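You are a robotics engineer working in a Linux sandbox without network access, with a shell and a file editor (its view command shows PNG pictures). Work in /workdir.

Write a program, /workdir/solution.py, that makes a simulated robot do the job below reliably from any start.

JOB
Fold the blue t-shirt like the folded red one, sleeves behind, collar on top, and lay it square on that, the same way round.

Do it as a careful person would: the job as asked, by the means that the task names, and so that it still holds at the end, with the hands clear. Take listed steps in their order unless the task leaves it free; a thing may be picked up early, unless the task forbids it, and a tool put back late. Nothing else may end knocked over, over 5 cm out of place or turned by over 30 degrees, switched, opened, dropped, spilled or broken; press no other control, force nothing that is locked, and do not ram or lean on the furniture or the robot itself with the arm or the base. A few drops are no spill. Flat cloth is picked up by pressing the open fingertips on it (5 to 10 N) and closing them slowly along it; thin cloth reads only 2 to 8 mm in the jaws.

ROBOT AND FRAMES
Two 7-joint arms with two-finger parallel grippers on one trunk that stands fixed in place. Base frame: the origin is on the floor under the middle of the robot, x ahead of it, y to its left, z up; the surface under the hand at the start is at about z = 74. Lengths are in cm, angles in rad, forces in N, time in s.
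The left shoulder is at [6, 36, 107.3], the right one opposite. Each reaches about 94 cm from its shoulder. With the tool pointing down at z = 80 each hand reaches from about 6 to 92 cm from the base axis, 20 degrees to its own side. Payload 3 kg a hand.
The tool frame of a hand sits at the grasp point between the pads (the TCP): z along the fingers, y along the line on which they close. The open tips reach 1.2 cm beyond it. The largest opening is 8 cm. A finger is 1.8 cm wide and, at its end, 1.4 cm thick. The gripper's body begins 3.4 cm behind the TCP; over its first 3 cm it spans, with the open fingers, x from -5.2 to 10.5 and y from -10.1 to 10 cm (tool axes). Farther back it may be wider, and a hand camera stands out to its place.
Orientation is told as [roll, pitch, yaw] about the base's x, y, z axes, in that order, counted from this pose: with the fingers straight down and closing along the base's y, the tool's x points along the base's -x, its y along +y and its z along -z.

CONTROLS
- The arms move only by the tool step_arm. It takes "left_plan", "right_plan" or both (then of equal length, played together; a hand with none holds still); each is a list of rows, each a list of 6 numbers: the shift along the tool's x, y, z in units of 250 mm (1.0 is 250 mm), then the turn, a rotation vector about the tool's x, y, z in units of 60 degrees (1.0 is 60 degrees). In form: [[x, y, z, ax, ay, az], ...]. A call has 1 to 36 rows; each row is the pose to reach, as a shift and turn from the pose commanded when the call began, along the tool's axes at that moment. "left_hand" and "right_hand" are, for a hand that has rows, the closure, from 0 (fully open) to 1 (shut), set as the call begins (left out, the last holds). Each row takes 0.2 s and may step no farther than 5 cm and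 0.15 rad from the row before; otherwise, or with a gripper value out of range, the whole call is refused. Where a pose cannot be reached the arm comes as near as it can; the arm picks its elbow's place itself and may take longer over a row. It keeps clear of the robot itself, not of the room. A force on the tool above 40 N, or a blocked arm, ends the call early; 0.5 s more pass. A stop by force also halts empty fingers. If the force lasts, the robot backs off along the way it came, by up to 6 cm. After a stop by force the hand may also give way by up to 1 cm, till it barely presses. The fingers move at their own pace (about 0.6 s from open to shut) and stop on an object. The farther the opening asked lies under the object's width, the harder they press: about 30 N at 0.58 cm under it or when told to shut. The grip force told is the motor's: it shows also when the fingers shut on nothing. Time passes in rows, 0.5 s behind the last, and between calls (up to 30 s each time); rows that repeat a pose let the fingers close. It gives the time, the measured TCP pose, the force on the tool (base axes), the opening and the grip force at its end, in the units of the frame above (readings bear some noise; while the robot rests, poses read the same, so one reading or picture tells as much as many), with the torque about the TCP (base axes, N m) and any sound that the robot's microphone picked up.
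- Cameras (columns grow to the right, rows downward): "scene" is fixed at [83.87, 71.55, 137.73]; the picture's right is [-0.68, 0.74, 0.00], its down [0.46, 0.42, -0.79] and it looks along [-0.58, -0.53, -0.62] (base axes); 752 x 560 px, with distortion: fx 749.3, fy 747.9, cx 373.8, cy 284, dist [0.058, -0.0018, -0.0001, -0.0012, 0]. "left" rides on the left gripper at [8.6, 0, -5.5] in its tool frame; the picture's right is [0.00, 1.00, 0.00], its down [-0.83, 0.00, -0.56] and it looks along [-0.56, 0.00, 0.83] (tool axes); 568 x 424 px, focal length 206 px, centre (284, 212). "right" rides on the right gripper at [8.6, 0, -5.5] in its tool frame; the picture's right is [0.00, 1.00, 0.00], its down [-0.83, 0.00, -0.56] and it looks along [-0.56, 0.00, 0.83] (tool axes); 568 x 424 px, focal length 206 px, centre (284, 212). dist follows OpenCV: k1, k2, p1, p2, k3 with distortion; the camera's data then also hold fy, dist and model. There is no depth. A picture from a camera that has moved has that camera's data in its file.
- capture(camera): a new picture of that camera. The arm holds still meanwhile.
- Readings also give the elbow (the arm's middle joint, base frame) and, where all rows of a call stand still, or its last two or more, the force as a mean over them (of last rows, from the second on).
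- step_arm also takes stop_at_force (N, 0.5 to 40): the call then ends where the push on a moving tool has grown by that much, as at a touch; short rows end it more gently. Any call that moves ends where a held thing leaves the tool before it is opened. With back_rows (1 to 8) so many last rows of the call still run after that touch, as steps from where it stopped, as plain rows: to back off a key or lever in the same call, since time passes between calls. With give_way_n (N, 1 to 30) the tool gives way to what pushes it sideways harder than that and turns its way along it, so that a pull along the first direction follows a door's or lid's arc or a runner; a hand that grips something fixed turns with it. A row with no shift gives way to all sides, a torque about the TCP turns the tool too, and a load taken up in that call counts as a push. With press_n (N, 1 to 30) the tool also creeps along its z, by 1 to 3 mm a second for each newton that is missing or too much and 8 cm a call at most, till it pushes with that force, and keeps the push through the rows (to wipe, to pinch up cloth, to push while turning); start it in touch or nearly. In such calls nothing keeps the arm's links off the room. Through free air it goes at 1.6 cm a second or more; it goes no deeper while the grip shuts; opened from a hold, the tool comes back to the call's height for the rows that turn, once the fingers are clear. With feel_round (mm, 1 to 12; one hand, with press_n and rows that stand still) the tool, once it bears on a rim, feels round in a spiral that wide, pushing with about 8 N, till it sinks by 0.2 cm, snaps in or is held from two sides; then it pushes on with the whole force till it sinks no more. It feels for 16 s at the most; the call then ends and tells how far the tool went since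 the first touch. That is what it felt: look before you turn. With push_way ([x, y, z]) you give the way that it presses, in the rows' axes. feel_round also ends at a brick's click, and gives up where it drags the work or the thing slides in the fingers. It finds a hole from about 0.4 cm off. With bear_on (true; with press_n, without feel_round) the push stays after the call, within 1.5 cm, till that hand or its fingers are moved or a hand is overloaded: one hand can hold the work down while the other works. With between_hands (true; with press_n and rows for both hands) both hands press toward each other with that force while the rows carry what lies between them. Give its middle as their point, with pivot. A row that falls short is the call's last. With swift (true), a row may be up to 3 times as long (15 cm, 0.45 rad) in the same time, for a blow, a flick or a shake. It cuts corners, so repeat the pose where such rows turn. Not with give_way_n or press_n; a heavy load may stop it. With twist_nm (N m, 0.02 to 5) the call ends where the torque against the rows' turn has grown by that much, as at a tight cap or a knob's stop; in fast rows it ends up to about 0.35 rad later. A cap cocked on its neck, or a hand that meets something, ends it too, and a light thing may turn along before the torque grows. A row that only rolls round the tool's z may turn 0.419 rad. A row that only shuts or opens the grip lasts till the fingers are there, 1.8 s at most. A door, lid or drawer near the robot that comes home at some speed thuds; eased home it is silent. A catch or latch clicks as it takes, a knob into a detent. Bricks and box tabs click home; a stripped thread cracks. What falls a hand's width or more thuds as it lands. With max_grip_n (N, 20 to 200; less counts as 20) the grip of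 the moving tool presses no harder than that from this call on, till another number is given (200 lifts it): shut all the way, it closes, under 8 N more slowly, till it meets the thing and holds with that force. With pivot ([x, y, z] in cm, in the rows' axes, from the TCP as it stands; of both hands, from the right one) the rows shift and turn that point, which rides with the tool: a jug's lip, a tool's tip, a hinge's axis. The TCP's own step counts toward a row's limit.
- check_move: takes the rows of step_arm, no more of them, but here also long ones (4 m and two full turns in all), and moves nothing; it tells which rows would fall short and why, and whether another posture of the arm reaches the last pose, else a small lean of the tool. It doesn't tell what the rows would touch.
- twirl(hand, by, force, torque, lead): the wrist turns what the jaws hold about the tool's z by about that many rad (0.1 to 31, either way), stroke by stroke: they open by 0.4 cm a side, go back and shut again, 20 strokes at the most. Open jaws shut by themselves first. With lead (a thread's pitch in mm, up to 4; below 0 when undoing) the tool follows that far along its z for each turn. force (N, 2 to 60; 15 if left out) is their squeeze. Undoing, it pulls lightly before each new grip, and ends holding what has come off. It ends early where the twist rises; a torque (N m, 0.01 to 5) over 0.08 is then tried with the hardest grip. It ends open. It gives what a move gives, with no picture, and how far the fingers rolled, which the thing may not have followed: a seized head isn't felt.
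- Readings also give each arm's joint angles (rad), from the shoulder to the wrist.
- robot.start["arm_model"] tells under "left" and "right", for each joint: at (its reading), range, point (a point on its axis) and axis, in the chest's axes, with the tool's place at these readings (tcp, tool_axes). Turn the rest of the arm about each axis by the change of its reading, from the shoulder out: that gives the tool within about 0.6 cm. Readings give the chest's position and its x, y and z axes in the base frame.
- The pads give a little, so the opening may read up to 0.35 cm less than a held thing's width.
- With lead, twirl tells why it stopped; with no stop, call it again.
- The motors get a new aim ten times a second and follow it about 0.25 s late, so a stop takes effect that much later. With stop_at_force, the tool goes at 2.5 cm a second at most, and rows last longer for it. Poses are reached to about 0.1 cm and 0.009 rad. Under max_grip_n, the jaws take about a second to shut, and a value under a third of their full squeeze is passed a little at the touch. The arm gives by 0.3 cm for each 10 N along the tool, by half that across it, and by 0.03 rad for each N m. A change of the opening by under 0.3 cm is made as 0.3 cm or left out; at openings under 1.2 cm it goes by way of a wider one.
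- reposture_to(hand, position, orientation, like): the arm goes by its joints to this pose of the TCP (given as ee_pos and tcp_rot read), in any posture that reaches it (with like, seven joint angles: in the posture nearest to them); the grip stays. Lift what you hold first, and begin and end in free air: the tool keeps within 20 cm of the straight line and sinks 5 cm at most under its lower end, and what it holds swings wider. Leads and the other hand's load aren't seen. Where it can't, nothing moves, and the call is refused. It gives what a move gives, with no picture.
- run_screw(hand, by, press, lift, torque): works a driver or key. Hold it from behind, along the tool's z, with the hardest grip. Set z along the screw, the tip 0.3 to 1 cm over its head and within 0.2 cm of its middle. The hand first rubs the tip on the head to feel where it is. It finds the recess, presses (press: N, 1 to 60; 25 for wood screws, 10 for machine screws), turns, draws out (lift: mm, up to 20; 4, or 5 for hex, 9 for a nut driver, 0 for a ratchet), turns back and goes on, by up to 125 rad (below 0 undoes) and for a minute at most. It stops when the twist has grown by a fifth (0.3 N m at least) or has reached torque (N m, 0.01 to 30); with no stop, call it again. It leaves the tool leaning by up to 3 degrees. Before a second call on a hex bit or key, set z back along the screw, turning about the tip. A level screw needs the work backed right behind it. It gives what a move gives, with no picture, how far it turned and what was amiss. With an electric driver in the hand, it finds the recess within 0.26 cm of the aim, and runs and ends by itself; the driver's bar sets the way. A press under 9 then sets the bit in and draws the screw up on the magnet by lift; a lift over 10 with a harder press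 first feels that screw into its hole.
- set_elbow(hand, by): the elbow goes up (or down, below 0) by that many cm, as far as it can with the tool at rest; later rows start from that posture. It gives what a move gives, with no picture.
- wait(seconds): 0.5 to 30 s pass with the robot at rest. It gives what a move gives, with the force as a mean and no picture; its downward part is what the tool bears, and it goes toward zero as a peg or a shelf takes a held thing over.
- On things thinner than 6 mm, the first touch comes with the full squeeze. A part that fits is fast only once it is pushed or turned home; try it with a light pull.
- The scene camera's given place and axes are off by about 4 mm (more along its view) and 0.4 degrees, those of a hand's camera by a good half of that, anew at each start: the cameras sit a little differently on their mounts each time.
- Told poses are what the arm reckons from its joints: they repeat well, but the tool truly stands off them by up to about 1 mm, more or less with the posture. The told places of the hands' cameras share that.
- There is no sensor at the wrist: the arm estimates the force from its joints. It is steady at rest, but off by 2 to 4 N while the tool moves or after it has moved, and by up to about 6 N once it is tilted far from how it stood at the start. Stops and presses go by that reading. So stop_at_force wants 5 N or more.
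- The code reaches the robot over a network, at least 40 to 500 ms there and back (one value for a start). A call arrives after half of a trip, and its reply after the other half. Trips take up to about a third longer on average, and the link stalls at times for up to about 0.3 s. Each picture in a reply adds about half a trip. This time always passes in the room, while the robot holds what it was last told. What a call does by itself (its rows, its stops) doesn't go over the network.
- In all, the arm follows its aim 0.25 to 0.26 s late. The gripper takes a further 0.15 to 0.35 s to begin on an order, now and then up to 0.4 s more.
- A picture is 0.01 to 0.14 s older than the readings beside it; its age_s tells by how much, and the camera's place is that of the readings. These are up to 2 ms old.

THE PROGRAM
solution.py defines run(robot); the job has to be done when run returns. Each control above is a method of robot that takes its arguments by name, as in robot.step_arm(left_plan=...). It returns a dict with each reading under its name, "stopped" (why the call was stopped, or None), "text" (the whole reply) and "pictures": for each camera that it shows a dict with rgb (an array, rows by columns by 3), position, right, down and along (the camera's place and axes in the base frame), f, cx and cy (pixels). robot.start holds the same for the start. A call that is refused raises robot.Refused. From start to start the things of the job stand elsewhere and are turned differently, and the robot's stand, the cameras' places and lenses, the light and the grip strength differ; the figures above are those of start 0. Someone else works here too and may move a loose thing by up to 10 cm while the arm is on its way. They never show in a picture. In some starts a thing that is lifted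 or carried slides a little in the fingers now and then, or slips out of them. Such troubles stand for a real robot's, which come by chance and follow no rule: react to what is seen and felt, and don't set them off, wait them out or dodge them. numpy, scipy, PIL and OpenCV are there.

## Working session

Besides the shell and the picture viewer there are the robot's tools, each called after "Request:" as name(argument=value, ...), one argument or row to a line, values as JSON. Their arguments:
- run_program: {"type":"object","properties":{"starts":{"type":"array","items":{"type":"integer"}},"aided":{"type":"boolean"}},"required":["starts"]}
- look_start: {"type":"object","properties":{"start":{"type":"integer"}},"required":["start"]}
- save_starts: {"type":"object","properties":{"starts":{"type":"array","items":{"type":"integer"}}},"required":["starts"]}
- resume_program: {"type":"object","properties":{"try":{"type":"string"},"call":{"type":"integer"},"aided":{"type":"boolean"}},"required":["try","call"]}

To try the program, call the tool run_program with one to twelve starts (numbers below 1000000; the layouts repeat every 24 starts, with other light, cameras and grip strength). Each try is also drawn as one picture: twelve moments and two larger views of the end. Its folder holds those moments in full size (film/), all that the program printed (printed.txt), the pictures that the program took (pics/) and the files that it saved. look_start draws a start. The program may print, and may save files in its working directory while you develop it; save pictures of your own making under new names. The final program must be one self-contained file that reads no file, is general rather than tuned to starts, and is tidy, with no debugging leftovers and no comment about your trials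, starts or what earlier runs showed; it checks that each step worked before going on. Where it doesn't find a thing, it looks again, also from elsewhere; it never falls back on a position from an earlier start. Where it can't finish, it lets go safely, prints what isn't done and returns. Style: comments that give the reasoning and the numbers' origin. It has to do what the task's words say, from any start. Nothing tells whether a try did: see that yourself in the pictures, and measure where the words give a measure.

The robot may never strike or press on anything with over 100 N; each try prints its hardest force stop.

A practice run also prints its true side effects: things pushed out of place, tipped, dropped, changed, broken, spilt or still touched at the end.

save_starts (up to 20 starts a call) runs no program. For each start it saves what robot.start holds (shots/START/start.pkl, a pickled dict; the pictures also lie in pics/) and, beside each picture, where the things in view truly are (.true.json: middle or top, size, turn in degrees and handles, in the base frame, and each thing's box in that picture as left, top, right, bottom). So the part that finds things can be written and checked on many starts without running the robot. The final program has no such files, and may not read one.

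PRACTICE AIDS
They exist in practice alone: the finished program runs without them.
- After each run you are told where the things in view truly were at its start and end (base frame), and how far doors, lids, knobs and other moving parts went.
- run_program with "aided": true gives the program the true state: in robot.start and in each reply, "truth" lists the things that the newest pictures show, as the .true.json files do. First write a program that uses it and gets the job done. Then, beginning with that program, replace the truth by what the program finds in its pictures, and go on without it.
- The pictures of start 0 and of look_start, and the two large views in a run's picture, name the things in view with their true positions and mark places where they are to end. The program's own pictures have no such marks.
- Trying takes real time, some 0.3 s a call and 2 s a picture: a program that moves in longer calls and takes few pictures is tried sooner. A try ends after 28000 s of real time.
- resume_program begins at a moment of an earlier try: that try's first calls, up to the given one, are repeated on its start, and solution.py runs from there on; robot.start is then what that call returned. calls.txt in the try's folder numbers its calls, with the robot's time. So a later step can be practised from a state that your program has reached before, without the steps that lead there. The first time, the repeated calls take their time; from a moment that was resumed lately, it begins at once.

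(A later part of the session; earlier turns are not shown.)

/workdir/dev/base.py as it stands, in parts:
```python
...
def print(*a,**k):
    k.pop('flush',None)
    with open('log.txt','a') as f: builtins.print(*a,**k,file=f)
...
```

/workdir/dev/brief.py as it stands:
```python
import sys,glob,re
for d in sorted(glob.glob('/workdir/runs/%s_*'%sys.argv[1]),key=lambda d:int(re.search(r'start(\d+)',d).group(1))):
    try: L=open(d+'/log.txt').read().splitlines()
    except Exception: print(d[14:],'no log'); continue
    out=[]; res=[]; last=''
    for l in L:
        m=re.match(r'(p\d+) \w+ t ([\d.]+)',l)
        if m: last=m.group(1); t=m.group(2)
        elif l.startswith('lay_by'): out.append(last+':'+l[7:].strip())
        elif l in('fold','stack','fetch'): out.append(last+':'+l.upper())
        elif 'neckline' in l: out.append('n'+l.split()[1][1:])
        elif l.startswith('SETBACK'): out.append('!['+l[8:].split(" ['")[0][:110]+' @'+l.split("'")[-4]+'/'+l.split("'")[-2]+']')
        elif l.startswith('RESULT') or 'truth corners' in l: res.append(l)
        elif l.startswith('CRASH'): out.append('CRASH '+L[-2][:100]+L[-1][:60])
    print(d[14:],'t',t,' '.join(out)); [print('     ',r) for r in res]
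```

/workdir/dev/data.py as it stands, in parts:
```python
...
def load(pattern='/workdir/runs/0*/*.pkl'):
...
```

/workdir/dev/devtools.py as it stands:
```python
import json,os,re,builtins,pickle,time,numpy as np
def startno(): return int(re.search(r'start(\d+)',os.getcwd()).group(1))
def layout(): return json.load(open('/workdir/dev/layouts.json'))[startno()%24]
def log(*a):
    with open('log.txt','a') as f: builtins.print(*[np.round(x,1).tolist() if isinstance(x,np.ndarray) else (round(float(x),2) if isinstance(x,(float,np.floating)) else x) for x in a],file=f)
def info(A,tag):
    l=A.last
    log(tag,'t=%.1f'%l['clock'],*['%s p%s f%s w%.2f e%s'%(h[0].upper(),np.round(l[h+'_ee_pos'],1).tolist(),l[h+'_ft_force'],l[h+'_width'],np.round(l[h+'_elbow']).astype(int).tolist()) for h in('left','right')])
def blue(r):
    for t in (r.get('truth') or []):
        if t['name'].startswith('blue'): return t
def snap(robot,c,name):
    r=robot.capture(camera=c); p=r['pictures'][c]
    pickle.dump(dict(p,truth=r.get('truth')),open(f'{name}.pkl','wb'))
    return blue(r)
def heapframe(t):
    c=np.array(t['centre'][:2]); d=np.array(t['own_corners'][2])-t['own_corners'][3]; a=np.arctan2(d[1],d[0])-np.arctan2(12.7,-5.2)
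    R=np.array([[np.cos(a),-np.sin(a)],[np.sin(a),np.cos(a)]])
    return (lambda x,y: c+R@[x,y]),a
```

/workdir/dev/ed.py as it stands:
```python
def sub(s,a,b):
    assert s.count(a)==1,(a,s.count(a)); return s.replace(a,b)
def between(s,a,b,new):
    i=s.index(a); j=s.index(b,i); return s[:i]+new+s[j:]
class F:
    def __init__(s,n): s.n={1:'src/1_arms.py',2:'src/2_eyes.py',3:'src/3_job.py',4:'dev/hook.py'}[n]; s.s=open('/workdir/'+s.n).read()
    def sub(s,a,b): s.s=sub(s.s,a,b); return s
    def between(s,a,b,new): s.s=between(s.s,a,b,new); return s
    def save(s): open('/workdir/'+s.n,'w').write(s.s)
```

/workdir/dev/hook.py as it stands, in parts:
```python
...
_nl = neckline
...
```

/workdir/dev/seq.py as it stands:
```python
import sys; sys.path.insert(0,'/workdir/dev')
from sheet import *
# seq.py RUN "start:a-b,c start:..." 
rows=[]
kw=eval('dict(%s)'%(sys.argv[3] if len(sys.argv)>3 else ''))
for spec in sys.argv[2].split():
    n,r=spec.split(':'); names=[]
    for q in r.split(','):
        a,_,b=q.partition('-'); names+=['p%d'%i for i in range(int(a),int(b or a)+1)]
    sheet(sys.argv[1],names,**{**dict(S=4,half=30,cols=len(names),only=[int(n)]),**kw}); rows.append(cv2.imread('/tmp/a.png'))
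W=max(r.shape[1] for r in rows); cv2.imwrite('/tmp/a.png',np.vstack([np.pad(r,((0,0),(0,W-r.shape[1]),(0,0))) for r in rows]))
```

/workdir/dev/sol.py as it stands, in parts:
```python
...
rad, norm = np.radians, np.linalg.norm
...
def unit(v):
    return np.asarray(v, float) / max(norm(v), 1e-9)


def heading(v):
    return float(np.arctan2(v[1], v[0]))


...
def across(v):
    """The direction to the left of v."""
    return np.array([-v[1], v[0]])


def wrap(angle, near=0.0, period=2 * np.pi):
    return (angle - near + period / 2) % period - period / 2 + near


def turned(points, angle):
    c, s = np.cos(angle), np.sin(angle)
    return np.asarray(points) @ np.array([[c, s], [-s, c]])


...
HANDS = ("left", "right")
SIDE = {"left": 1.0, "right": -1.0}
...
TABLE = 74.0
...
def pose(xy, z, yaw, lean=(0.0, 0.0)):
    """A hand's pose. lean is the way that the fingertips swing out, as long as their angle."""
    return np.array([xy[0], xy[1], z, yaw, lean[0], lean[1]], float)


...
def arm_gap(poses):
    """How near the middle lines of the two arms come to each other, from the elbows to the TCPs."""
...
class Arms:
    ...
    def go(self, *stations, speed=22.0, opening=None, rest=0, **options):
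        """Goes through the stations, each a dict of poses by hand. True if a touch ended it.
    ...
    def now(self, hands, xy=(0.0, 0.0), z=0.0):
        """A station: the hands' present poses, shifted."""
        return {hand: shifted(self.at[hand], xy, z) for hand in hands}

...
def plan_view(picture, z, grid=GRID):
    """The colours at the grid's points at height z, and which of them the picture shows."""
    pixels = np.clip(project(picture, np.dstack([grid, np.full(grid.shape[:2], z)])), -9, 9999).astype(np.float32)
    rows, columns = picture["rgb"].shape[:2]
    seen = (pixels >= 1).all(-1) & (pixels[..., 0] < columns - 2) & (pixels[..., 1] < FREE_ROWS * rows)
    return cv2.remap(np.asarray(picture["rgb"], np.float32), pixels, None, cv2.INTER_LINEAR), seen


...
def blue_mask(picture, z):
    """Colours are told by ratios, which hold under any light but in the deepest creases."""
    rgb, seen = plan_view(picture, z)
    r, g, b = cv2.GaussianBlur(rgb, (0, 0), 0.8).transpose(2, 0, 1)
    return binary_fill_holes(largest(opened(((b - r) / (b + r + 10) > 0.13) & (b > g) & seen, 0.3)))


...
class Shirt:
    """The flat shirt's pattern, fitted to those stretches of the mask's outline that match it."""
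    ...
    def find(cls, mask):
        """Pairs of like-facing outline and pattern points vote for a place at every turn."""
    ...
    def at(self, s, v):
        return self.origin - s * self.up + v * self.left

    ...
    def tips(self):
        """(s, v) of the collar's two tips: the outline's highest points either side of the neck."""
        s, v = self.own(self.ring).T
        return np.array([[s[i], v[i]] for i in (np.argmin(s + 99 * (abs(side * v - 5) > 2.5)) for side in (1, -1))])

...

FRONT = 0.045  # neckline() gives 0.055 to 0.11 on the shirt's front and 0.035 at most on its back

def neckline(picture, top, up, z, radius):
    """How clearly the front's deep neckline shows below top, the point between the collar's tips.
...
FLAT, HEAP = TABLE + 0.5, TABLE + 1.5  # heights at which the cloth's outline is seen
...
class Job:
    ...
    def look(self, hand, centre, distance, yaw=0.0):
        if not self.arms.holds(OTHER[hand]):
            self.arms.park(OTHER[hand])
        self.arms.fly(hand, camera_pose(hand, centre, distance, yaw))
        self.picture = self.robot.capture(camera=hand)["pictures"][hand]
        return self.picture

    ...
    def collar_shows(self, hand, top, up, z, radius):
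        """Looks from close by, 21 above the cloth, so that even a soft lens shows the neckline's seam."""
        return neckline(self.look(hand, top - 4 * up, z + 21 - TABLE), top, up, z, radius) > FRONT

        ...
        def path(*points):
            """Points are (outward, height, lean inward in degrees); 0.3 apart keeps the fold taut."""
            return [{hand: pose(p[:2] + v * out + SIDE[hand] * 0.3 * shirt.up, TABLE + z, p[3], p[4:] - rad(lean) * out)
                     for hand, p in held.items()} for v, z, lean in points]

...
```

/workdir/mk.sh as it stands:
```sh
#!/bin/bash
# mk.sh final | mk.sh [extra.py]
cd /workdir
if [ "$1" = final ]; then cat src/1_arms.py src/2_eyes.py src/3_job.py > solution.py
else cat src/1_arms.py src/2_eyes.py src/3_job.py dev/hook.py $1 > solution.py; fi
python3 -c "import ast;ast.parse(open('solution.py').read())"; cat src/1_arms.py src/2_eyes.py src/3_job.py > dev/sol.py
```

Request:
run_program(
  starts=[71,56,69,105,106,107,108,109,110,111,112,113],
  aided=true,
)

```text
start 71: the program ran to its end; ended at 464 s after 178 calls; force stops 0; side effects: none; picture: runs/060_start71/film.png
truly, at the start (base frame, cm): blue t-shirt middle [72.4, 11.4, 76.8], its own corners (two of the hem, then the upper outer ends) [[67.6, 9.7, 74.2], [71.1, 14.7, 74.2], [67.9, 17.7, 75.0], [72.0, 4.6, 74.1]], the middle of its top edge [78.6, 11.7, 75.5], 20% lying open; folded red t-shirt middle [78.7, -26.4, 77.1], turned -87.0 degrees; folded cream t-shirt middle [79.8, -25.8, 75.0], turned -89.0 degrees
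truly, at the end (base frame, cm): blue t-shirt middle [69.7, 17.1, 74.4], its own corners (two of the hem, then the upper outer ends) [[48.7, 31.8, 74.3], [48.6, 1.8, 74.2], [82.8, 3.3, 74.1], [80.4, 34.5, 75.7]], the middle of its top edge [89.5, 16.9, 74.2], 91% lying open

start 56: the program ran to its end; ended at 325 s after 136 calls; force stops 0; side effects: none; picture: runs/060_start56/film.png
truly, at the start (base frame, cm): blue t-shirt middle [68.9, 18.2, 76.8], its own corners (two of the hem, then the upper outer ends) [[65.6, 14.3, 74.2], [66.2, 20.4, 74.2], [62.0, 21.5, 75.0], [72.0, 12.1, 74.1]], the middle of its top edge [74.2, 21.6, 75.5], 20% lying open; folded red t-shirt middle [63.1, -24.1, 77.1], turned -75.0 degrees; folded cream t-shirt middle [64.1, -22.9, 75.0], turned -77.0 degrees
truly, at the end (base frame, cm): blue t-shirt middle [69.7, 16.3, 74.5], its own corners (two of the hem, then the upper outer ends) [[47.8, 31.0, 75.1], [49.0, 3.2, 74.2], [80.7, -4.0, 75.1], [82.5, 35.6, 76.4]], the middle of its top edge [89.3, 15.7, 74.2], 91% lying open; folded red t-shirt middle [63.1, -24.1, 77.1], turned -75.0 degrees; folded cream t-shirt middle [64.1, -22.9, 75.0], turned -77.0 degrees; small power bank middle [53.8, -63.0, 75.1], turned -85.0 degrees

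start 69: the program ran to its end; ended at 343 s after 137 calls; force stops 0; side effects: none; picture: runs/060_start69/film.png
truly, at the start (base frame, cm): blue t-shirt middle [64.7, 4.1, 76.8], its own corners (two of the hem, then the upper outer ends) [[60.4, 1.3, 74.2], [62.8, 7.0, 74.2], [59.1, 9.3, 75.0], [65.8, -2.7, 74.1]], the middle of its top edge [70.8, 5.7, 75.5], 20% lying open; folded red t-shirt middle [69.5, -20.1, 77.1], turned -110.0 degrees; folded cream t-shirt middle [70.4, -19.9, 75.0], turned -112.0 degrees
truly, at the end (base frame, cm): blue t-shirt middle [64.1, 16.5, 74.4], its own corners (two of the hem, then the upper outer ends) [[44.0, 33.7, 74.2], [43.8, 4.1, 74.1], [75.3, -1.7, 74.9], [77.0, 38.4, 74.9]], the middle of its top edge [83.8, 14.1, 74.4], 93% lying open; folded red t-shirt middle [69.5, -20.1, 77.1], turned -110.0 degrees; folded cream t-shirt middle [70.4, -19.9, 75.0], turned -112.0 degrees

start 105: the program ran to its end; ended at 294 s after 135 calls; force stops 0; side effects: none; picture: runs/060_start105/film.png
truly, at the start (base frame, cm): blue t-shirt middle [65.0, 3.7, 76.8], its own corners (two of the hem, then the upper outer ends) [[60.1, 2.1, 74.2], [63.8, 7.0, 74.2], [60.8, 10.1, 75.0], [64.3, -3.2, 74.1]], the middle of its top edge [71.2, 3.7, 75.5], 20% lying open; folded red t-shirt middle [68.3, -34.4, 77.1], turned -64.0 degrees; folded cream t-shirt middle [69.0, -33.9, 75.0], turned -66.0 degrees
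truly, at the end (base frame, cm): blue t-shirt middle [66.3, 15.8, 74.3], its own corners (two of the hem, then the upper outer ends) [[43.3, 30.8, 74.6], [46.0, 0.4, 74.2], [78.1, -1.2, 74.1], [77.3, 39.2, 75.3]], the middle of its top edge [85.9, 15.6, 74.2], 95% lying open; folded red t-shirt middle [68.3, -34.4, 77.1], turned -64.0 degrees; folded cream t-shirt middle [69.0, -33.9, 75.0], turned -66.0 degrees

start 106: the program ran to its end; ended at 913 s after 367 calls; force stops 0; side effects: none; picture: runs/060_start106/film.png
truly, at the start (base frame, cm): blue t-shirt middle [66.2, 1.9, 76.8], its own corners (two of the hem, then the upper outer ends) [[61.7, -0.5, 74.2], [64.5, 5.0, 74.2], [61.0, 7.5, 75.0], [66.7, -5.0, 74.1]], the middle of its top edge [72.4, 3.0, 75.5], 20% lying open; folded red t-shirt middle [53.5, -25.6, 77.1], turned -63.0 degrees; folded cream t-shirt middle [54.2, -25.1, 75.0], turned -65.0 degrees
truly, at the end (base frame, cm): blue t-shirt middle [66.0, 16.5, 74.4], its own corners (two of the hem, then the upper outer ends) [[45.6, 31.4, 74.9], [44.8, 1.6, 74.2], [78.3, 0.4, 74.2], [76.5, 38.7, 75.2]], the middle of its top edge [85.8, 15.7, 74.2], 94% lying open; folded red t-shirt middle [53.5, -25.6, 77.1], turned -63.0 degrees; folded cream t-shirt middle [54.2, -25.1, 75.0], turned -65.0 degrees
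Setback: an arm fell short
The right hand was held up on its way out: an arm fell short
The left hand was held up on its way out: stopped in row 1 (left hand): the arm was blocked (arm near the other arm); the commanded pose is now the measured one
The right hand was held up on its way out: an arm fell short
Setback: the shirt hangs by its middle

start 107: the program ran to its end; ended at 575 s after 260 calls; force stops 0; side effects: none; picture: runs/060_start107/film.png
truly, at the start (base frame, cm): blue t-shirt middle [64.8, 3.3, 76.8], its own corners (two of the hem, then the upper outer ends) [[62.5, -1.3, 74.2], [61.6, 4.8, 74.2], [57.3, 4.8, 75.0], [69.2, -2.0, 74.1]], the middle of its top edge [69.1, 7.8, 75.5], 20% lying open; folded red t-shirt middle [64.7, -31.8, 77.1], turned -116.0 degrees; folded cream t-shirt middle [65.6, -31.4, 75.0], turned -119.0 degrees
truly, at the end (base frame, cm): blue t-shirt middle [66.7, 16.3, 74.5], its own corners (two of the hem, then the upper outer ends) [[45.8, 31.3, 74.5], [45.3, 1.6, 74.2], [76.0, -0.5, 74.1], [77.1, 35.8, 74.1]], the middle of its top edge [86.6, 15.9, 74.2], 91% lying open; folded red t-shirt middle [64.7, -31.8, 77.1], turned -116.0 degrees; folded cream t-shirt middle [65.6, -31.4, 75.0], turned -119.0 degrees
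Setback: an arm fell short
Setback: an arm fell short
The left hand was held up on its way out: an arm fell short

start 108: the program ran to its end; ended at 176 s after 80 calls; force stops 0; side effects: none; picture: runs/060_start108/film.png
truly, at the start (base frame, cm): blue t-shirt middle [66.1, -3.4, 76.8], its own corners (two of the hem, then the upper outer ends) [[61.9, -6.3, 74.2], [64.1, -0.5, 74.2], [60.3, 1.6, 75.0], [67.4, -10.1, 74.1]], the middle of its top edge [72.1, -1.5, 75.5], 20% lying open; folded red t-shirt middle [74.7, -28.1, 77.1], turned -113.0 degrees; folded cream t-shirt middle [75.6, -27.7, 75.0], turned -115.0 degrees
truly, at the end (base frame, cm): blue t-shirt middle [66.6, 15.0, 74.4], its own corners (two of the hem, then the upper outer ends) [[44.3, 28.9, 74.2], [48.1, 1.6, 74.8], [78.1, -6.5, 74.2], [76.5, 38.7, 74.9]], the middle of its top edge [86.5, 15.1, 74.2], 94% lying open; folded red t-shirt middle [74.7, -28.1, 77.1], turned -113.0 degrees
Setback: the left hand has no cloth in it

start 109: the program ran to its end; ended at 420 s after 179 calls; force stops 0; side effects: none; picture: runs/060_start109/film.png
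truly, at the start (base frame, cm): blue t-shirt middle [68.0, 6.3, 76.8], its own corners (two of the hem, then the upper outer ends) [[64.7, 2.4, 74.2], [65.3, 8.5, 74.2], [61.1, 9.5, 75.0], [71.0, 0.1, 74.1]], the middle of its top edge [73.3, 9.6, 75.5], 20% lying open; folded red t-shirt middle [57.7, -33.5, 77.1], turned -59.0 degrees; folded cream t-shirt middle [58.3, -33.0, 75.0], turned -62.0 degrees
truly, at the end (base frame, cm): blue t-shirt middle [66.7, 15.2, 74.3], its own corners (two of the hem, then the upper outer ends) [[44.1, 30.9, 74.7], [46.1, 1.1, 74.2], [77.0, -4.7, 74.1], [76.6, 37.2, 75.1]], the middle of its top edge [86.6, 15.0, 74.2], 98% lying open; folded red t-shirt middle [57.7, -33.5, 77.1], turned -59.0 degrees; folded cream t-shirt middle [58.3, -33.0, 75.0], turned -62.0 degrees

start 110: the program ran to its end; ended at 308 s after 137 calls; force stops 0; side effects: none; picture: runs/060_start110/film.png
truly, at the start (base frame, cm): blue t-shirt middle [63.8, 2.0, 76.8], its own corners (two of the hem, then the upper outer ends) [[59.2, -0.3, 74.2], [62.2, 5.1, 74.2], [58.7, 7.8, 75.0], [64.1, -4.9, 74.1]], the middle of its top edge [70.0, 3.0, 75.5], 20% lying open; folded red t-shirt middle [74.1, -27.8, 77.1], turned -82.0 degrees; folded cream t-shirt middle [75.3, -26.8, 75.0], turned -85.0 degrees
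truly, at the end (base frame, cm): blue t-shirt middle [66.9, 15.9, 74.5], its own corners (two of the hem, then the upper outer ends) [[45.5, 31.1, 74.2], [46.2, 2.0, 75.1], [79.7, 2.3, 74.7], [76.8, 36.5, 74.2]], the middle of its top edge [86.8, 15.5, 74.2], 90% lying open; folded red t-shirt middle [74.1, -27.8, 77.1], turned -82.0 degrees

start 111: the program ran to its end; ended at 594 s after 231 calls; force stops 0; side effects: none; picture: runs/060_start111/film.png
truly, at the start (base frame, cm): blue t-shirt middle [66.2, 9.2, 76.8], its own corners (two of the hem, then the upper outer ends) [[64.1, 4.5, 74.2], [63.0, 10.6, 74.2], [58.7, 10.4, 75.0], [70.9, 4.1, 74.1]], the middle of its top edge [70.4, 13.9, 75.5], 20% lying open; folded red t-shirt middle [55.9, -23.1, 77.1], turned -64.0 degrees; folded cream t-shirt middle [56.6, -22.6, 75.0], turned -66.0 degrees
truly, at the end (base frame, cm): blue t-shirt middle [66.3, 17.0, 74.4], its own corners (two of the hem, then the upper outer ends) [[44.6, 33.1, 75.2], [44.4, 2.9, 74.8], [76.6, -0.4, 74.7], [79.1, 34.2, 76.0]], the middle of its top edge [85.7, 16.3, 74.5], 91% lying open; folded red t-shirt middle [55.9, -23.1, 77.1], turned -64.0 degrees; folded cream t-shirt middle [56.6, -22.6, 75.0], turned -66.0 degrees

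start 112: the program ran to its end; ended at 533 s after 206 calls; force stops 0; side effects: none; picture: runs/060_start112/film.png
truly, at the start (base frame, cm): blue t-shirt middle [56.6, 3.7, 76.8], its own corners (two of the hem, then the upper outer ends) [[52.4, 0.8, 74.2], [54.5, 6.5, 74.2], [50.7, 8.6, 75.0], [58.0, -3.0, 74.1]], the middle of its top edge [62.6, 5.7, 75.5], 20% lying open; folded red t-shirt middle [61.4, -25.4, 77.1], turned -91.0 degrees; folded cream t-shirt middle [62.4, -25.2, 75.0], turned -93.0 degrees
truly, at the end (base frame, cm): blue t-shirt middle [66.8, 15.7, 74.5], its own corners (two of the hem, then the upper outer ends) [[44.6, 31.2, 74.3], [45.5, 2.1, 74.2], [74.5, -1.2, 74.5], [77.3, 39.0, 74.5]], the middle of its top edge [86.7, 15.3, 74.2], 95% lying open; folded red t-shirt middle [61.4, -25.4, 77.1], turned -91.0 degrees; folded cream t-shirt middle [62.4, -25.2, 75.0], turned -93.0 degrees
Setback: an arm fell short

start 113: the program ran to its end; ended at 393 s after 150 calls; force stops 0; side effects: none; picture: runs/060_start113/film.png
truly, at the start (base frame, cm): blue t-shirt middle [56.9, -2.7, 76.8], its own corners (two of the hem, then the upper outer ends) [[53.5, -6.6, 74.2], [54.2, -0.5, 74.2], [50.0, 0.6, 75.0], [59.9, -9.0, 74.1]], the middle of its top edge [62.2, 0.5, 75.5], 20% lying open; folded red t-shirt middle [57.1, -27.9, 77.1], turned -90.0 degrees; folded cream t-shirt middle [58.1, -27.6, 75.0], turned -93.0 degrees
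truly, at the end (base frame, cm): blue t-shirt middle [66.2, 16.0, 74.5], its own corners (two of the hem, then the upper outer ends) [[46.0, 30.2, 74.9], [44.3, 1.8, 75.2], [76.9, 1.2, 74.1], [78.1, 33.0, 76.1]], the middle of its top edge [86.1, 15.5, 74.2], 90% lying open; folded red t-shirt middle [57.1, -27.9, 77.1], turned -90.0 degrees; folded cream t-shirt middle [58.1, -27.6, 75.0], turned -93.0 degrees
```

```bash
cd /workdir; python3 dev/brief.py 060 | cut -c1-760; grep -B3 -A1 "SETBACK.*\(fell short\|blocked\)" runs/060_start1{06,07,12}/log.txt | sed 's/runs.060_start//; s/.log.txt//' | cut -c1-230
```

```text
060_start56 t 324.8 p4:ends p7:hem n.063 p9:hem p9:ends p12:hem n.017 p14:hem p14:ends p17:hem n.079 CRASH RuntimeError: spread done
060_start69 t 342.2 p4:ends p7:hem n.085 p9:hem p9:ends p12:hem n.027 p14:hem p14:ends p17:hem n.075 CRASH RuntimeError: spread done
060_start71 t 463.4 p4:ends p7:hem n.054 p9:hem p9:ends p12:corners p13:corners p14:hem p15:corners n.036 p17:hem p17:ends p20:hem n.059 CRASH RuntimeError: spread done
060_start105 t 294.3 p4:ends p7:hem n.100 p9:hem p9:ends p12:hem n.022 p14:hem p14:ends p17:hem n.072 CRASH RuntimeError: spread done
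060_start106 t 879.9 p4:ends p7:hem n.069 p9:hem p9:ends p12:hem p13:corners n.041 p15:hem p15:ends p18:corners p19:corners p19:hem ![an arm fell short @hang/go] ![an arm fell short @withdraw/go] ![stopped in row 1 (left hand): the arm was blocked (arm near the other arm); the commanded pose is now the meas @withdraw/go] ![an arm fell short @withdraw/go] p20:corners p20:hem p21:corners p23:ends p26:corners p27:corners p29:ends ![the shirt hangs by its middle @spread/lay_by_ends] p32:ends p35:corners p36:hem n.040 p38:hem p38:ends p41:hem CRASH RuntimeError: time limit
060_start107 t 574.8 p4:ends p7:corners p8:corners p8:hem p8:hem ![an arm fell short @pinch/go] p9:corners p9:hem p9:hem ![an arm fell short @hang/go] ![an arm fell short @withdraw/go] p11:ends p15:ends p18:corners p19:hem n.076 p21:hem p21:ends p24:corners p25:hem n.021 p27:hem p27:ends p30:hem n.073 CRASH RuntimeError: spread done
060_start108 t 176.0 p4:ends p7:corners p8:hem n.077 p10:hem p10:ends ![the left hand has no cloth in it @pinch/check_hold] n.071 CRASH RuntimeError: spread done
060_start109 t 420.3 p4:ends p7:corners p8:hem p9:corners n.126 p11:hem p11:ends p14:hem p15:corners n.025 p17:hem p17:ends p20:hem n.100 CRASH RuntimeError: spread done
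060_start110 t 307.5 p4:ends p7:hem n.061 p9:hem p9:ends p12:hem n.031 p14:hem p14:ends p17:hem n.078 CRASH RuntimeError: spread done
060_start111 t 593.4 p4:ends p7:hem n.066 p9:hem p9:ends p12:hem n.028 p14:hem p14:ends p18:ends p21:corners p22:corners p23:hem n.027 p25:hem p25:ends p28:hem n.067 CRASH RuntimeError: spread done
060_start112 t 532.0 p4:ends p7:corners p8:corners ![an arm fell short @hang/go] p10:ends p13:hem n.103 p15:hem p15:ends p18:corners p19:hem n.017 p21:hem p21:ends p24:hem n.121 CRASH RuntimeError: spread done
060_start113 t 391.8 p4:ends p7:hem n.073 p9:hem p9:ends p12:corners p13:hem n.028 p15:hem p15:ends p18:hem n.064 CRASH RuntimeError: spread done
106-lay_by_corners
106-lay_by_hem
106-   pinch L[76.0, 3.6, 75.7] y-127 l[8, 11] w0.29 R[51.0, 0.2, 75.5] y-37 l[0, 0] w0.28
106:SETBACK an arm fell short ['lay_by_hem', 'lay_toward', 'hang', 'go']
106-   at L[73.9, 6.4, 79.1] y-127 l[9, 11] w0.28 R[51.6, 0.8, 79.2] y-37 l[0, 0] w0.28 elbow [38.42, 35.28, 111.18] F [3.0, 1.2, 0.4] [0.3, -0.6, 0.5]
106-set_down
106:SETBACK an arm fell short ['set_down', 'clear_hands', 'withdraw', 'go']
106-   at L[73.9, 6.4, 79.2] y-127 l[9, 11] w0.28 R[51.6, 0.8, 80.8] y-37 l[0, 0] w5.01 elbow [38.42, 35.28, 111.18] F [2.9, 0.9, 1.1] [0.9, 0.9, 1.4]
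106-   REFUSED right [51.6, 2.8, 83.8] [-37.4, 0.1, 0.2] L[73.9, 6.4, 79.2] y-127 l[9, 11] w0.28 R[51.6, 0.8, 80.8] y-37 l[0, 0] w5.01
106:SETBACK stopped in row 1 (left hand): the arm was blocked (arm near the other arm); the commanded pose is now the measured one ['set_down', 'clear_hands', 'withdraw', 'go']
106-   at L[73.9, 6.4, 79.1] y-127 l[9, 11] w4.96 R[51.6, 0.8, 80.8] y-37 l[0, 0] w5.01 elbow [38.42, 35.28, 111.18] F [3.0, 0.8, 1.0] [1.0, 0.7, 1.3]
106-   REFUSED left [73.9, 4.4, 82.1] [-127.4, 8.7, 11.2] L[73.9, 6.4, 79.1] y-127 l[9, 11] w4.96 R[51.6, 0.8, 80.8] y-37 l[0, 0] w5.01
106:SETBACK an arm fell short ['set_down', 'clear_hands', 'withdraw', 'go']
106-   at L[73.9, 6.4, 79.1] y-127 l[9, 11] w4.96 R[51.6, 0.8, 80.8] y-37 l[0, 0] w5.01 elbow [38.42, 35.28, 111.18] F [2.8, 1.0, 1.0] [1.0, 0.6, 1.3]
--
107-lay_by_corners
107-lay_by_hem
107-lay_by_hem
107:SETBACK an arm fell short ['lay_by_hem', 'take_two', 'pinch', 'go']
107-   at L[50.1, 4.0, 81.0] y-44 l[0, 0] w3.99 R[78.3, 3.9, 80.9] y45 l[13, 13] w3.99 elbow [23.5, 24.32, 132.28] F [-0.4, 0.6, -0.6] [1.1, 0.9, 2.2]
--
107-lay_by_hem
107-lay_by_hem
107-   pinch L[50.7, 4.9, 75.4] y-44 l[0, 0] w0.26 R[77.5, 5.0, 75.6] y44 l[13, 13] w0.33
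107:SETBACK an arm fell short ['lay_by_hem', 'lay_toward', 'hang', 'go']
107-   at L[51.0, 6.3, 77.0] y-44 l[0, 0] w0.26 R[75.6, 5.0, 78.3] y45 l[13, 13] w0.33 elbow [25.79, 23.92, 130.29] F [0.5, -0.4, 0.6] [1.7, -0.5, -0.4]
107-set_down
107:SETBACK an arm fell short ['set_down', 'clear_hands', 'withdraw', 'go']
107-   at L[51.1, 6.2, 78.2] y-44 l[0, 0] w5.02 R[75.5, 5.0, 78.3] y45 l[13, 13] w0.33 elbow [25.3, 24.31, 130.89] F [0.9, 0.3, 0.3] [1.5, -1.8, 0.7]
--
112-   hem [47.8, -1.2] [77.8, 3.8] [-0.2, 1.0]
112-lay_by_corners
112-   pinch L[77.3, 29.8, 75.7] y-81 l[0, 0] w0.55 R[46.1, 30.6, 75.6] y66 l[0, 0] w0.25
112:SETBACK an arm fell short ['lay_by_corners', 'lay_away', 'hang', 'go']
112-   at L[67.8, 30.3, 91.3] y-66 l[0, 0] w0.55 R[50.8, 18.9, 89.6] y76 l[0, 0] w0.25 elbow [27.0, 43.92, 131.1] F [-1.6, 0.1, -1.2] [1.4, 0.1, -2.1]
```

```bash
cd /workdir && cat > /tmp/n.py <<'EOF'
import sys,glob,re,pickle; sys.path.insert(0,'dev')
from sol import *
from devtools import blue
D=[]
for d in sorted(glob.glob('runs/059_*')+glob.glob('runs/060_*')):
    L=open(d+'/log.txt').read().splitlines(); stacked=False
    for i,l in enumerate(L):
        if l=='stack': stacked=True
        m=re.match(r'p(\d+) ',l)
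        if m: k=int(m.group(1))
        if 'neckline' in l and not stacked:
            a=pickle.load(open(f'{d}/p{k-1}.pkl','rb')); b=pickle.load(open(f'{d}/p{k}.pkl','rb'))
            s=Shirt.find(blue_mask(a,FLAT)); top=s.at(*s.tips().mean(0)); t=blue(a); o=np.array(t['own_corners'])[:,:2]
            front=(o[0]-o[1])@s.left>0
            D.append((d[5:],k,front,float(l.split()[1]),{x:b[x] for x in b if x!='truth'},top,s.up))
pickle.dump(D,open('/tmp/neck.pkl','wb'))
ims=[]
for name,k,front,v,b,top,up in sorted(D,key=lambda x:(x[2],x[3] if x[2] else -x[3])):
    if (front and v<0.068) or (not front and v>0.024):
        g=top+np.arange(2,-11,-1/14)[:,None,None]*up+np.arange(9,-9,-1/14)[None,:,None]*across(up)
        im=plan_view(b,FLAT+.3,g)[0]; im=np.clip(im*150/np.median(im[...,2]),0,255).astype(np.uint8)[...,::-1].copy()
        cv2.putText(im,f'{name[9:]} p{k} {"F" if front else "B"} {v}',(3,15),0,.5,(0,255,255),1); ims.append(im)
while len(ims)%6: ims.append(ims[0]*0)
cv2.imwrite('/tmp/a.png',np.vstack([np.hstack(ims[i:i+6]) for i in range(0,len(ims),6)]))
print(len(D))
EOF
python3 /tmp/n.py
```

```text
48
```

View /tmp/a.png

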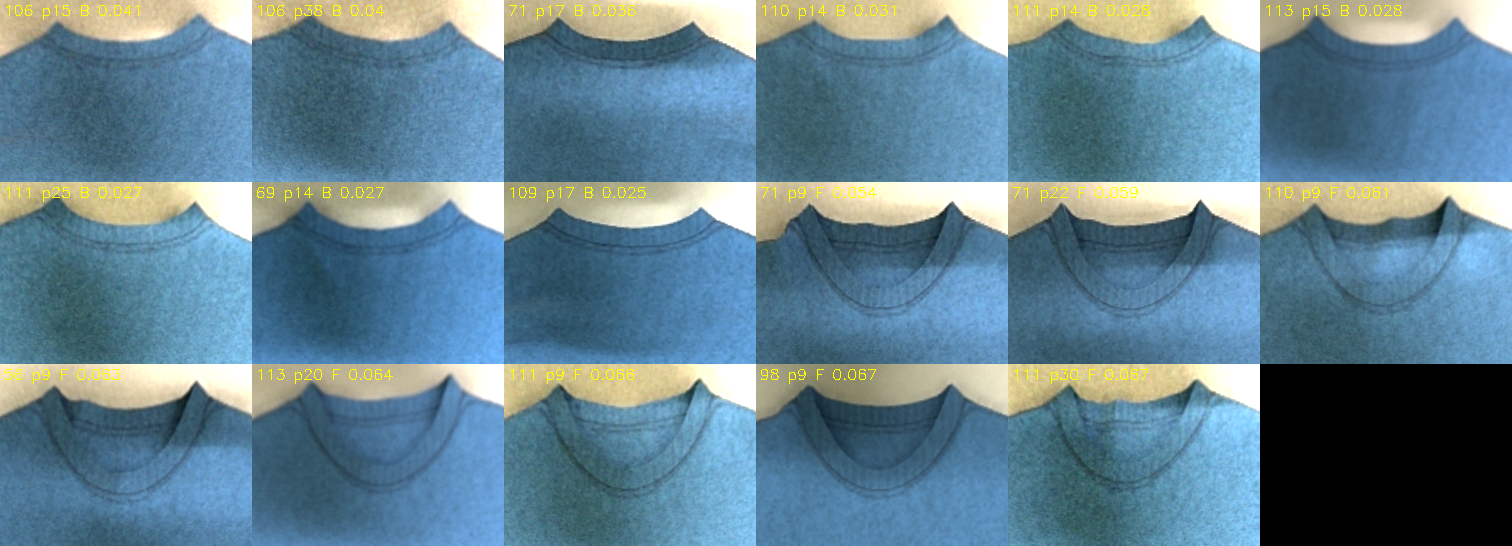

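```bash
cd /workdir && cat > /tmp/n2.py <<'EOF'
import sys,glob,re,pickle,time; sys.path.insert(0,'dev')
from sol import *
D=pickle.load(open('/tmp/neck.pkl','rb'))
P=[]
for d in sorted(glob.glob('runs/059_*')):
    L=open(d+'/log.txt').read().splitlines(); stacked=False
    for l in L:
        if l=='stack': stacked=True
        m=re.match(r'p(\d+) ',l)
        if m: k=int(m.group(1))
        if 'neckline' in l and stacked:
            b=pickle.load(open(f'{d}/p{k}.pkl','rb')); a=pickle.load(open(f'{d}/p{k-1}.pkl','rb')); up=unit(np.array(b['centre'])-a['centre'])
            P.append((b,np.array(b['centre'])+4*up,up))
def nl(picture,top,up,z,off=5,half=35,d0=55,radii=(3.2,3.8,4.6,5.6)):
    grid=top-0.1*np.arange(100)[:,None,None]*up+0.1*np.arange(-60,61)[:,None]*across(up)
    light=np.log(plan_view(picture,z,grid)[0].sum(2)+10)
    dark=np.clip((np.roll(light,off,0)+np.roll(light,-off,0))/2-light,-0.2,0.2)
    v=np.arange(-half,half+1); best=0
    for radius in radii:
        rise=np.round(v**2/(20*radius)).astype(int)
        best=max(best,dark[np.arange(d0,88)[:,None,None]-rise,60+np.arange(-18,19,2)[:,None]+v].mean(2).max())
    return best
for kw in (dict(),dict(off=6),dict(off=7),dict(half=30),dict(half=40),dict(off=6,half=40),dict(off=6,half=40,d0=60),dict(off=6,half=45,d0=60),dict(off=8,half=40,d0=60)):
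    t=time.time()
    F=sorted(nl(b,top,up,FLAT+.3,**kw) for _,_,f,_,b,top,up in D if f); B=sorted(nl(b,top,up,FLAT+.3,**kw) for _,_,f,_,b,top,up in D if not f)
    Q=sorted(nl(b,top,up,79.4,**kw) for b,top,up in P)
    print(kw,'F',np.round(F[:3]+[np.median(F),F[-1]],3),'B',np.round([np.median(B)]+B[-3:],3),'pile',np.round(Q[:3]+[Q[-1]],3),round(time.time()-t,2))
EOF
python3 /tmp/n2.py
```

```text
{} F [0.122 0.123 0.125 0.136 0.162] B [0.026 0.035 0.036 0.043] pile [0.075 0.077 0.091 0.176] 0.17
{'off': 6} F [0.131 0.136 0.137 0.152 0.18 ] B [0.029 0.034 0.036 0.044] pile [0.081 0.092 0.105 0.173] 0.17
{'off': 7} F [0.145 0.15  0.15  0.168 0.188] B [0.032 0.04  0.041 0.043] pile [0.096 0.106 0.115 0.186] 0.17
{'half': 30} F [0.116 0.118 0.122 0.139 0.167] B [0.029 0.037 0.04  0.042] pile [0.071 0.076 0.087 0.177] 0.16
{'half': 40} F [0.12  0.126 0.129 0.138 0.162] B [0.027 0.031 0.033 0.04 ] pile [0.073 0.075 0.091 0.176] 0.17
{'off': 6, 'half': 40} F [0.13  0.135 0.14  0.152 0.173] B [0.026 0.036 0.036 0.038] pile [0.079 0.089 0.106 0.176] 0.18
{'off': 6, 'half': 40, 'd0': 60} F [0.13  0.135 0.14  0.152 0.173] B [0.026 0.031 0.036 0.038] pile [0.047 0.064 0.079 0.176] 0.17Traceback (most recent call last):
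  File "/tmp/n2.py", line 25, in <module>
    F=sorted(nl(b,top,up,FLAT+.3,**kw) for _,_,f,_,b,top,up in D if f); B=sorted(nl(b,top,up,FLAT+.3,**kw) for _,_,f,_,b,top,up in D if not f)
  File "/tmp/n2.py", line 25, in <genexpr>
    F=sorted(nl(b,top,up,FLAT+.3,**kw) for _,_,f,_,b,top,up in D if f); B=sorted(nl(b,top,up,FLAT+.3,**kw) for _,_,f,_,b,top,up in D if not f)
             ~~^^^^^^^^^^^^^^^^^^^^^^^
  File "/tmp/n2.py", line 21, in nl
    best=max(best,dark[np.arange(d0,88)[:,None,None]-rise,60+np.arange(-18,19,2)[:,None]+v].mean(2).max())
                  ~~~~^^^^^^^^^^^^^^^^^^^^^^^^^^^^^^^^^^^^^^^^^^^^^^^^^^^^^^^^^^^^^^^^^^^^^
IndexError: index 121 is out of bounds for axis 1 with size 121
```

```bash
cd /workdir && sed -i 's/^for kw in .*/for kw in (dict(off=7,half=40,d0=55),dict(off=7,half=40,d0=50),dict(off=7,half=35,d0=50),dict(off=7,half=35,d0=52,radii=(3,3.5,4.1,4.8,5.6)),dict(off=8,half=35,d0=52)):/' /tmp/n2.py && python3 /tmp/n2.py
```

```text
{'off': 7, 'half': 40, 'd0': 55} F [0.144 0.147 0.152 0.166 0.182] B [0.029 0.036 0.036 0.044] pile [0.085 0.101 0.116 0.187] 0.18
{'off': 7, 'half': 40, 'd0': 50} F [0.144 0.147 0.152 0.166 0.182] B [0.033 0.036 0.041 0.044] pile [0.085 0.101 0.116 0.187] 0.19
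{'off': 7, 'half': 35, 'd0': 50} F [0.145 0.15  0.15  0.168 0.188] B [0.035 0.04  0.042 0.043] pile [0.096 0.106 0.119 0.186] 0.17
{'off': 7, 'half': 35, 'd0': 52, 'radii': (3, 3.5, 4.1, 4.8, 5.6)} F [0.138 0.142 0.149 0.166 0.188] B [0.035 0.039 0.041 0.043] pile [0.096 0.106 0.119 0.178] 0.18
{'off': 8, 'half': 35, 'd0': 52} F [0.15  0.157 0.158 0.176 0.19 ] B [0.037 0.041 0.041 0.043] pile [0.103 0.111 0.13  0.192] 0.18
```

```bash
cd /workdir && cat > /tmp/e.py <<'EOF'
import sys; sys.path.insert(0,'/workdir/dev')
from ed import F
f=F(2)
f.between('''FRONT = 0.045''','''class Pile:''','''def shows_neckline(picture, top, up, z):
    """Whether the front's deep neckline shows below top, the point between the collar's tips.

    Its seam is a dark curve, 3 to 6 in radius, that dips 5 to 9 below the tips (the back's only 4).
    It is 10 to 19 % darker than the cloth 0.8 above and below; grain and creases make 4 %.
    """
    grid = top - 0.1 * np.arange(100)[:, None, None] * up + 0.1 * np.arange(-60, 61)[:, None] * across(up)
    light = np.log(plan_view(picture, z, grid)[0].sum(2) + 10)  # in cells of 1 mm, as are the indices below
    dark = np.clip((np.roll(light, 8, 0) + np.roll(light, -8, 0)) / 2 - light, -0.2, 0.2)
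    depth, middle, v = np.arange(50, 88)[:, None, None], np.arange(42, 79, 2)[:, None], np.arange(-35, 36)
    return max(dark[depth - v ** 2 // (2 * radius), middle + v].mean(2).max() for radius in (32, 38, 46, 56)) > 0.07


''')
f.save()
f=F(3)
f.sub('''    def collar_shows(self, hand, top, up, z, radius):''','''    def collar_shows(self, hand, top, up, z):''')
f.sub('''        return neckline(self.look(hand, top - 4 * up, z + 21 - TABLE), top, up, z, radius) > FRONT''','''        return shows_neckline(self.look(hand, top - 4 * up, z + 21 - TABLE), top, up, z)''')
f.sub('FLAT + 0.3, 5.9)','FLAT + 0.3)').sub('z + 0.2, 5.3)}','z + 0.2)}')
f.sub('''arm_gap(poses) < 12 or''','''arm_gap(poses) < 13 or''').sub('The links are about 12 thick','The links are up to 13 thick')
f.between('''        span = max(norm(arms.at["left"][:2]''','''        # Straight moves leave''','''        start, chord = arms.now(HANDS), arms.at["left"][:2] - arms.at["right"][:2]
        span, turn = max(norm(chord) - 3, 24), wrap(np.pi / 2 - heading(chord))

        def station(x, span):
            return {hand: pose((x, y + SIDE[hand] * span / 2), TABLE + height, yaws[hand]) for hand in HANDS}

        def rising(share):
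            """The hands wheel round their middle: straight ways would bring the wrists together."""
            poses = {hand: p + share * (station(57, span)[hand] - p) for hand, p in start.items()}
            middle = (poses["left"][:2] + poses["right"][:2]) / 2
            half = turned(unit(chord), share * turn) * (norm(chord) + share * (span - norm(chord))) / 2
            return {hand: np.r_[middle + SIDE[hand] * half, p[2:]] for hand, p in poses.items()}

        arms.go(*[rising(share) for share in (0.25, 0.5, 0.75, 1.0)])
''')
f.save()
f=F(4)
f.between('_nl = neckline','_fu = Job','''_nl = shows_neckline
def shows_neckline(picture, top, up, z):
    grid = top - 0.1 * np.arange(100)[:, None, None] * up + 0.1 * np.arange(-60, 61)[:, None] * across(up)
    light = np.log(plan_view(picture, z, grid)[0].sum(2) + 10)
    dark = np.clip((np.roll(light, 8, 0) + np.roll(light, -8, 0)) / 2 - light, -0.2, 0.2)
    depth, middle, v = np.arange(50, 88)[:, None, None], np.arange(42, 79, 2)[:, None], np.arange(-35, 36)
    log('   neckline %.3f' % max(dark[depth - v ** 2 // (2 * radius), middle + v].mean(2).max() for radius in (32, 38, 46, 56)))
    return _nl(picture, top, up, z)
''')
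f.save()
EOF
python3 /tmp/e.py && ./mk.sh && python3 - <<'EOF'
import sys,pickle; sys.path.insert(0,'/workdir/dev')
from sol import *
D=pickle.load(open('/tmp/neck.pkl','rb'))
print(sum(shows_neckline(b,top,up,FLAT+.3)==f for _,_,f,_,b,top,up in D),len(D))
EOF
python3 dev/seq.py 060 "106:18-23,26-29 111:17,18,21-23 107:7-11" "S=3.2,half=34"; python3 - <<'EOF'
import cv2,numpy as np
a=cv2.imread('/tmp/a.png'); print(a.shape)
EOF
```

```text
48 48
(651, 2170, 3)
```

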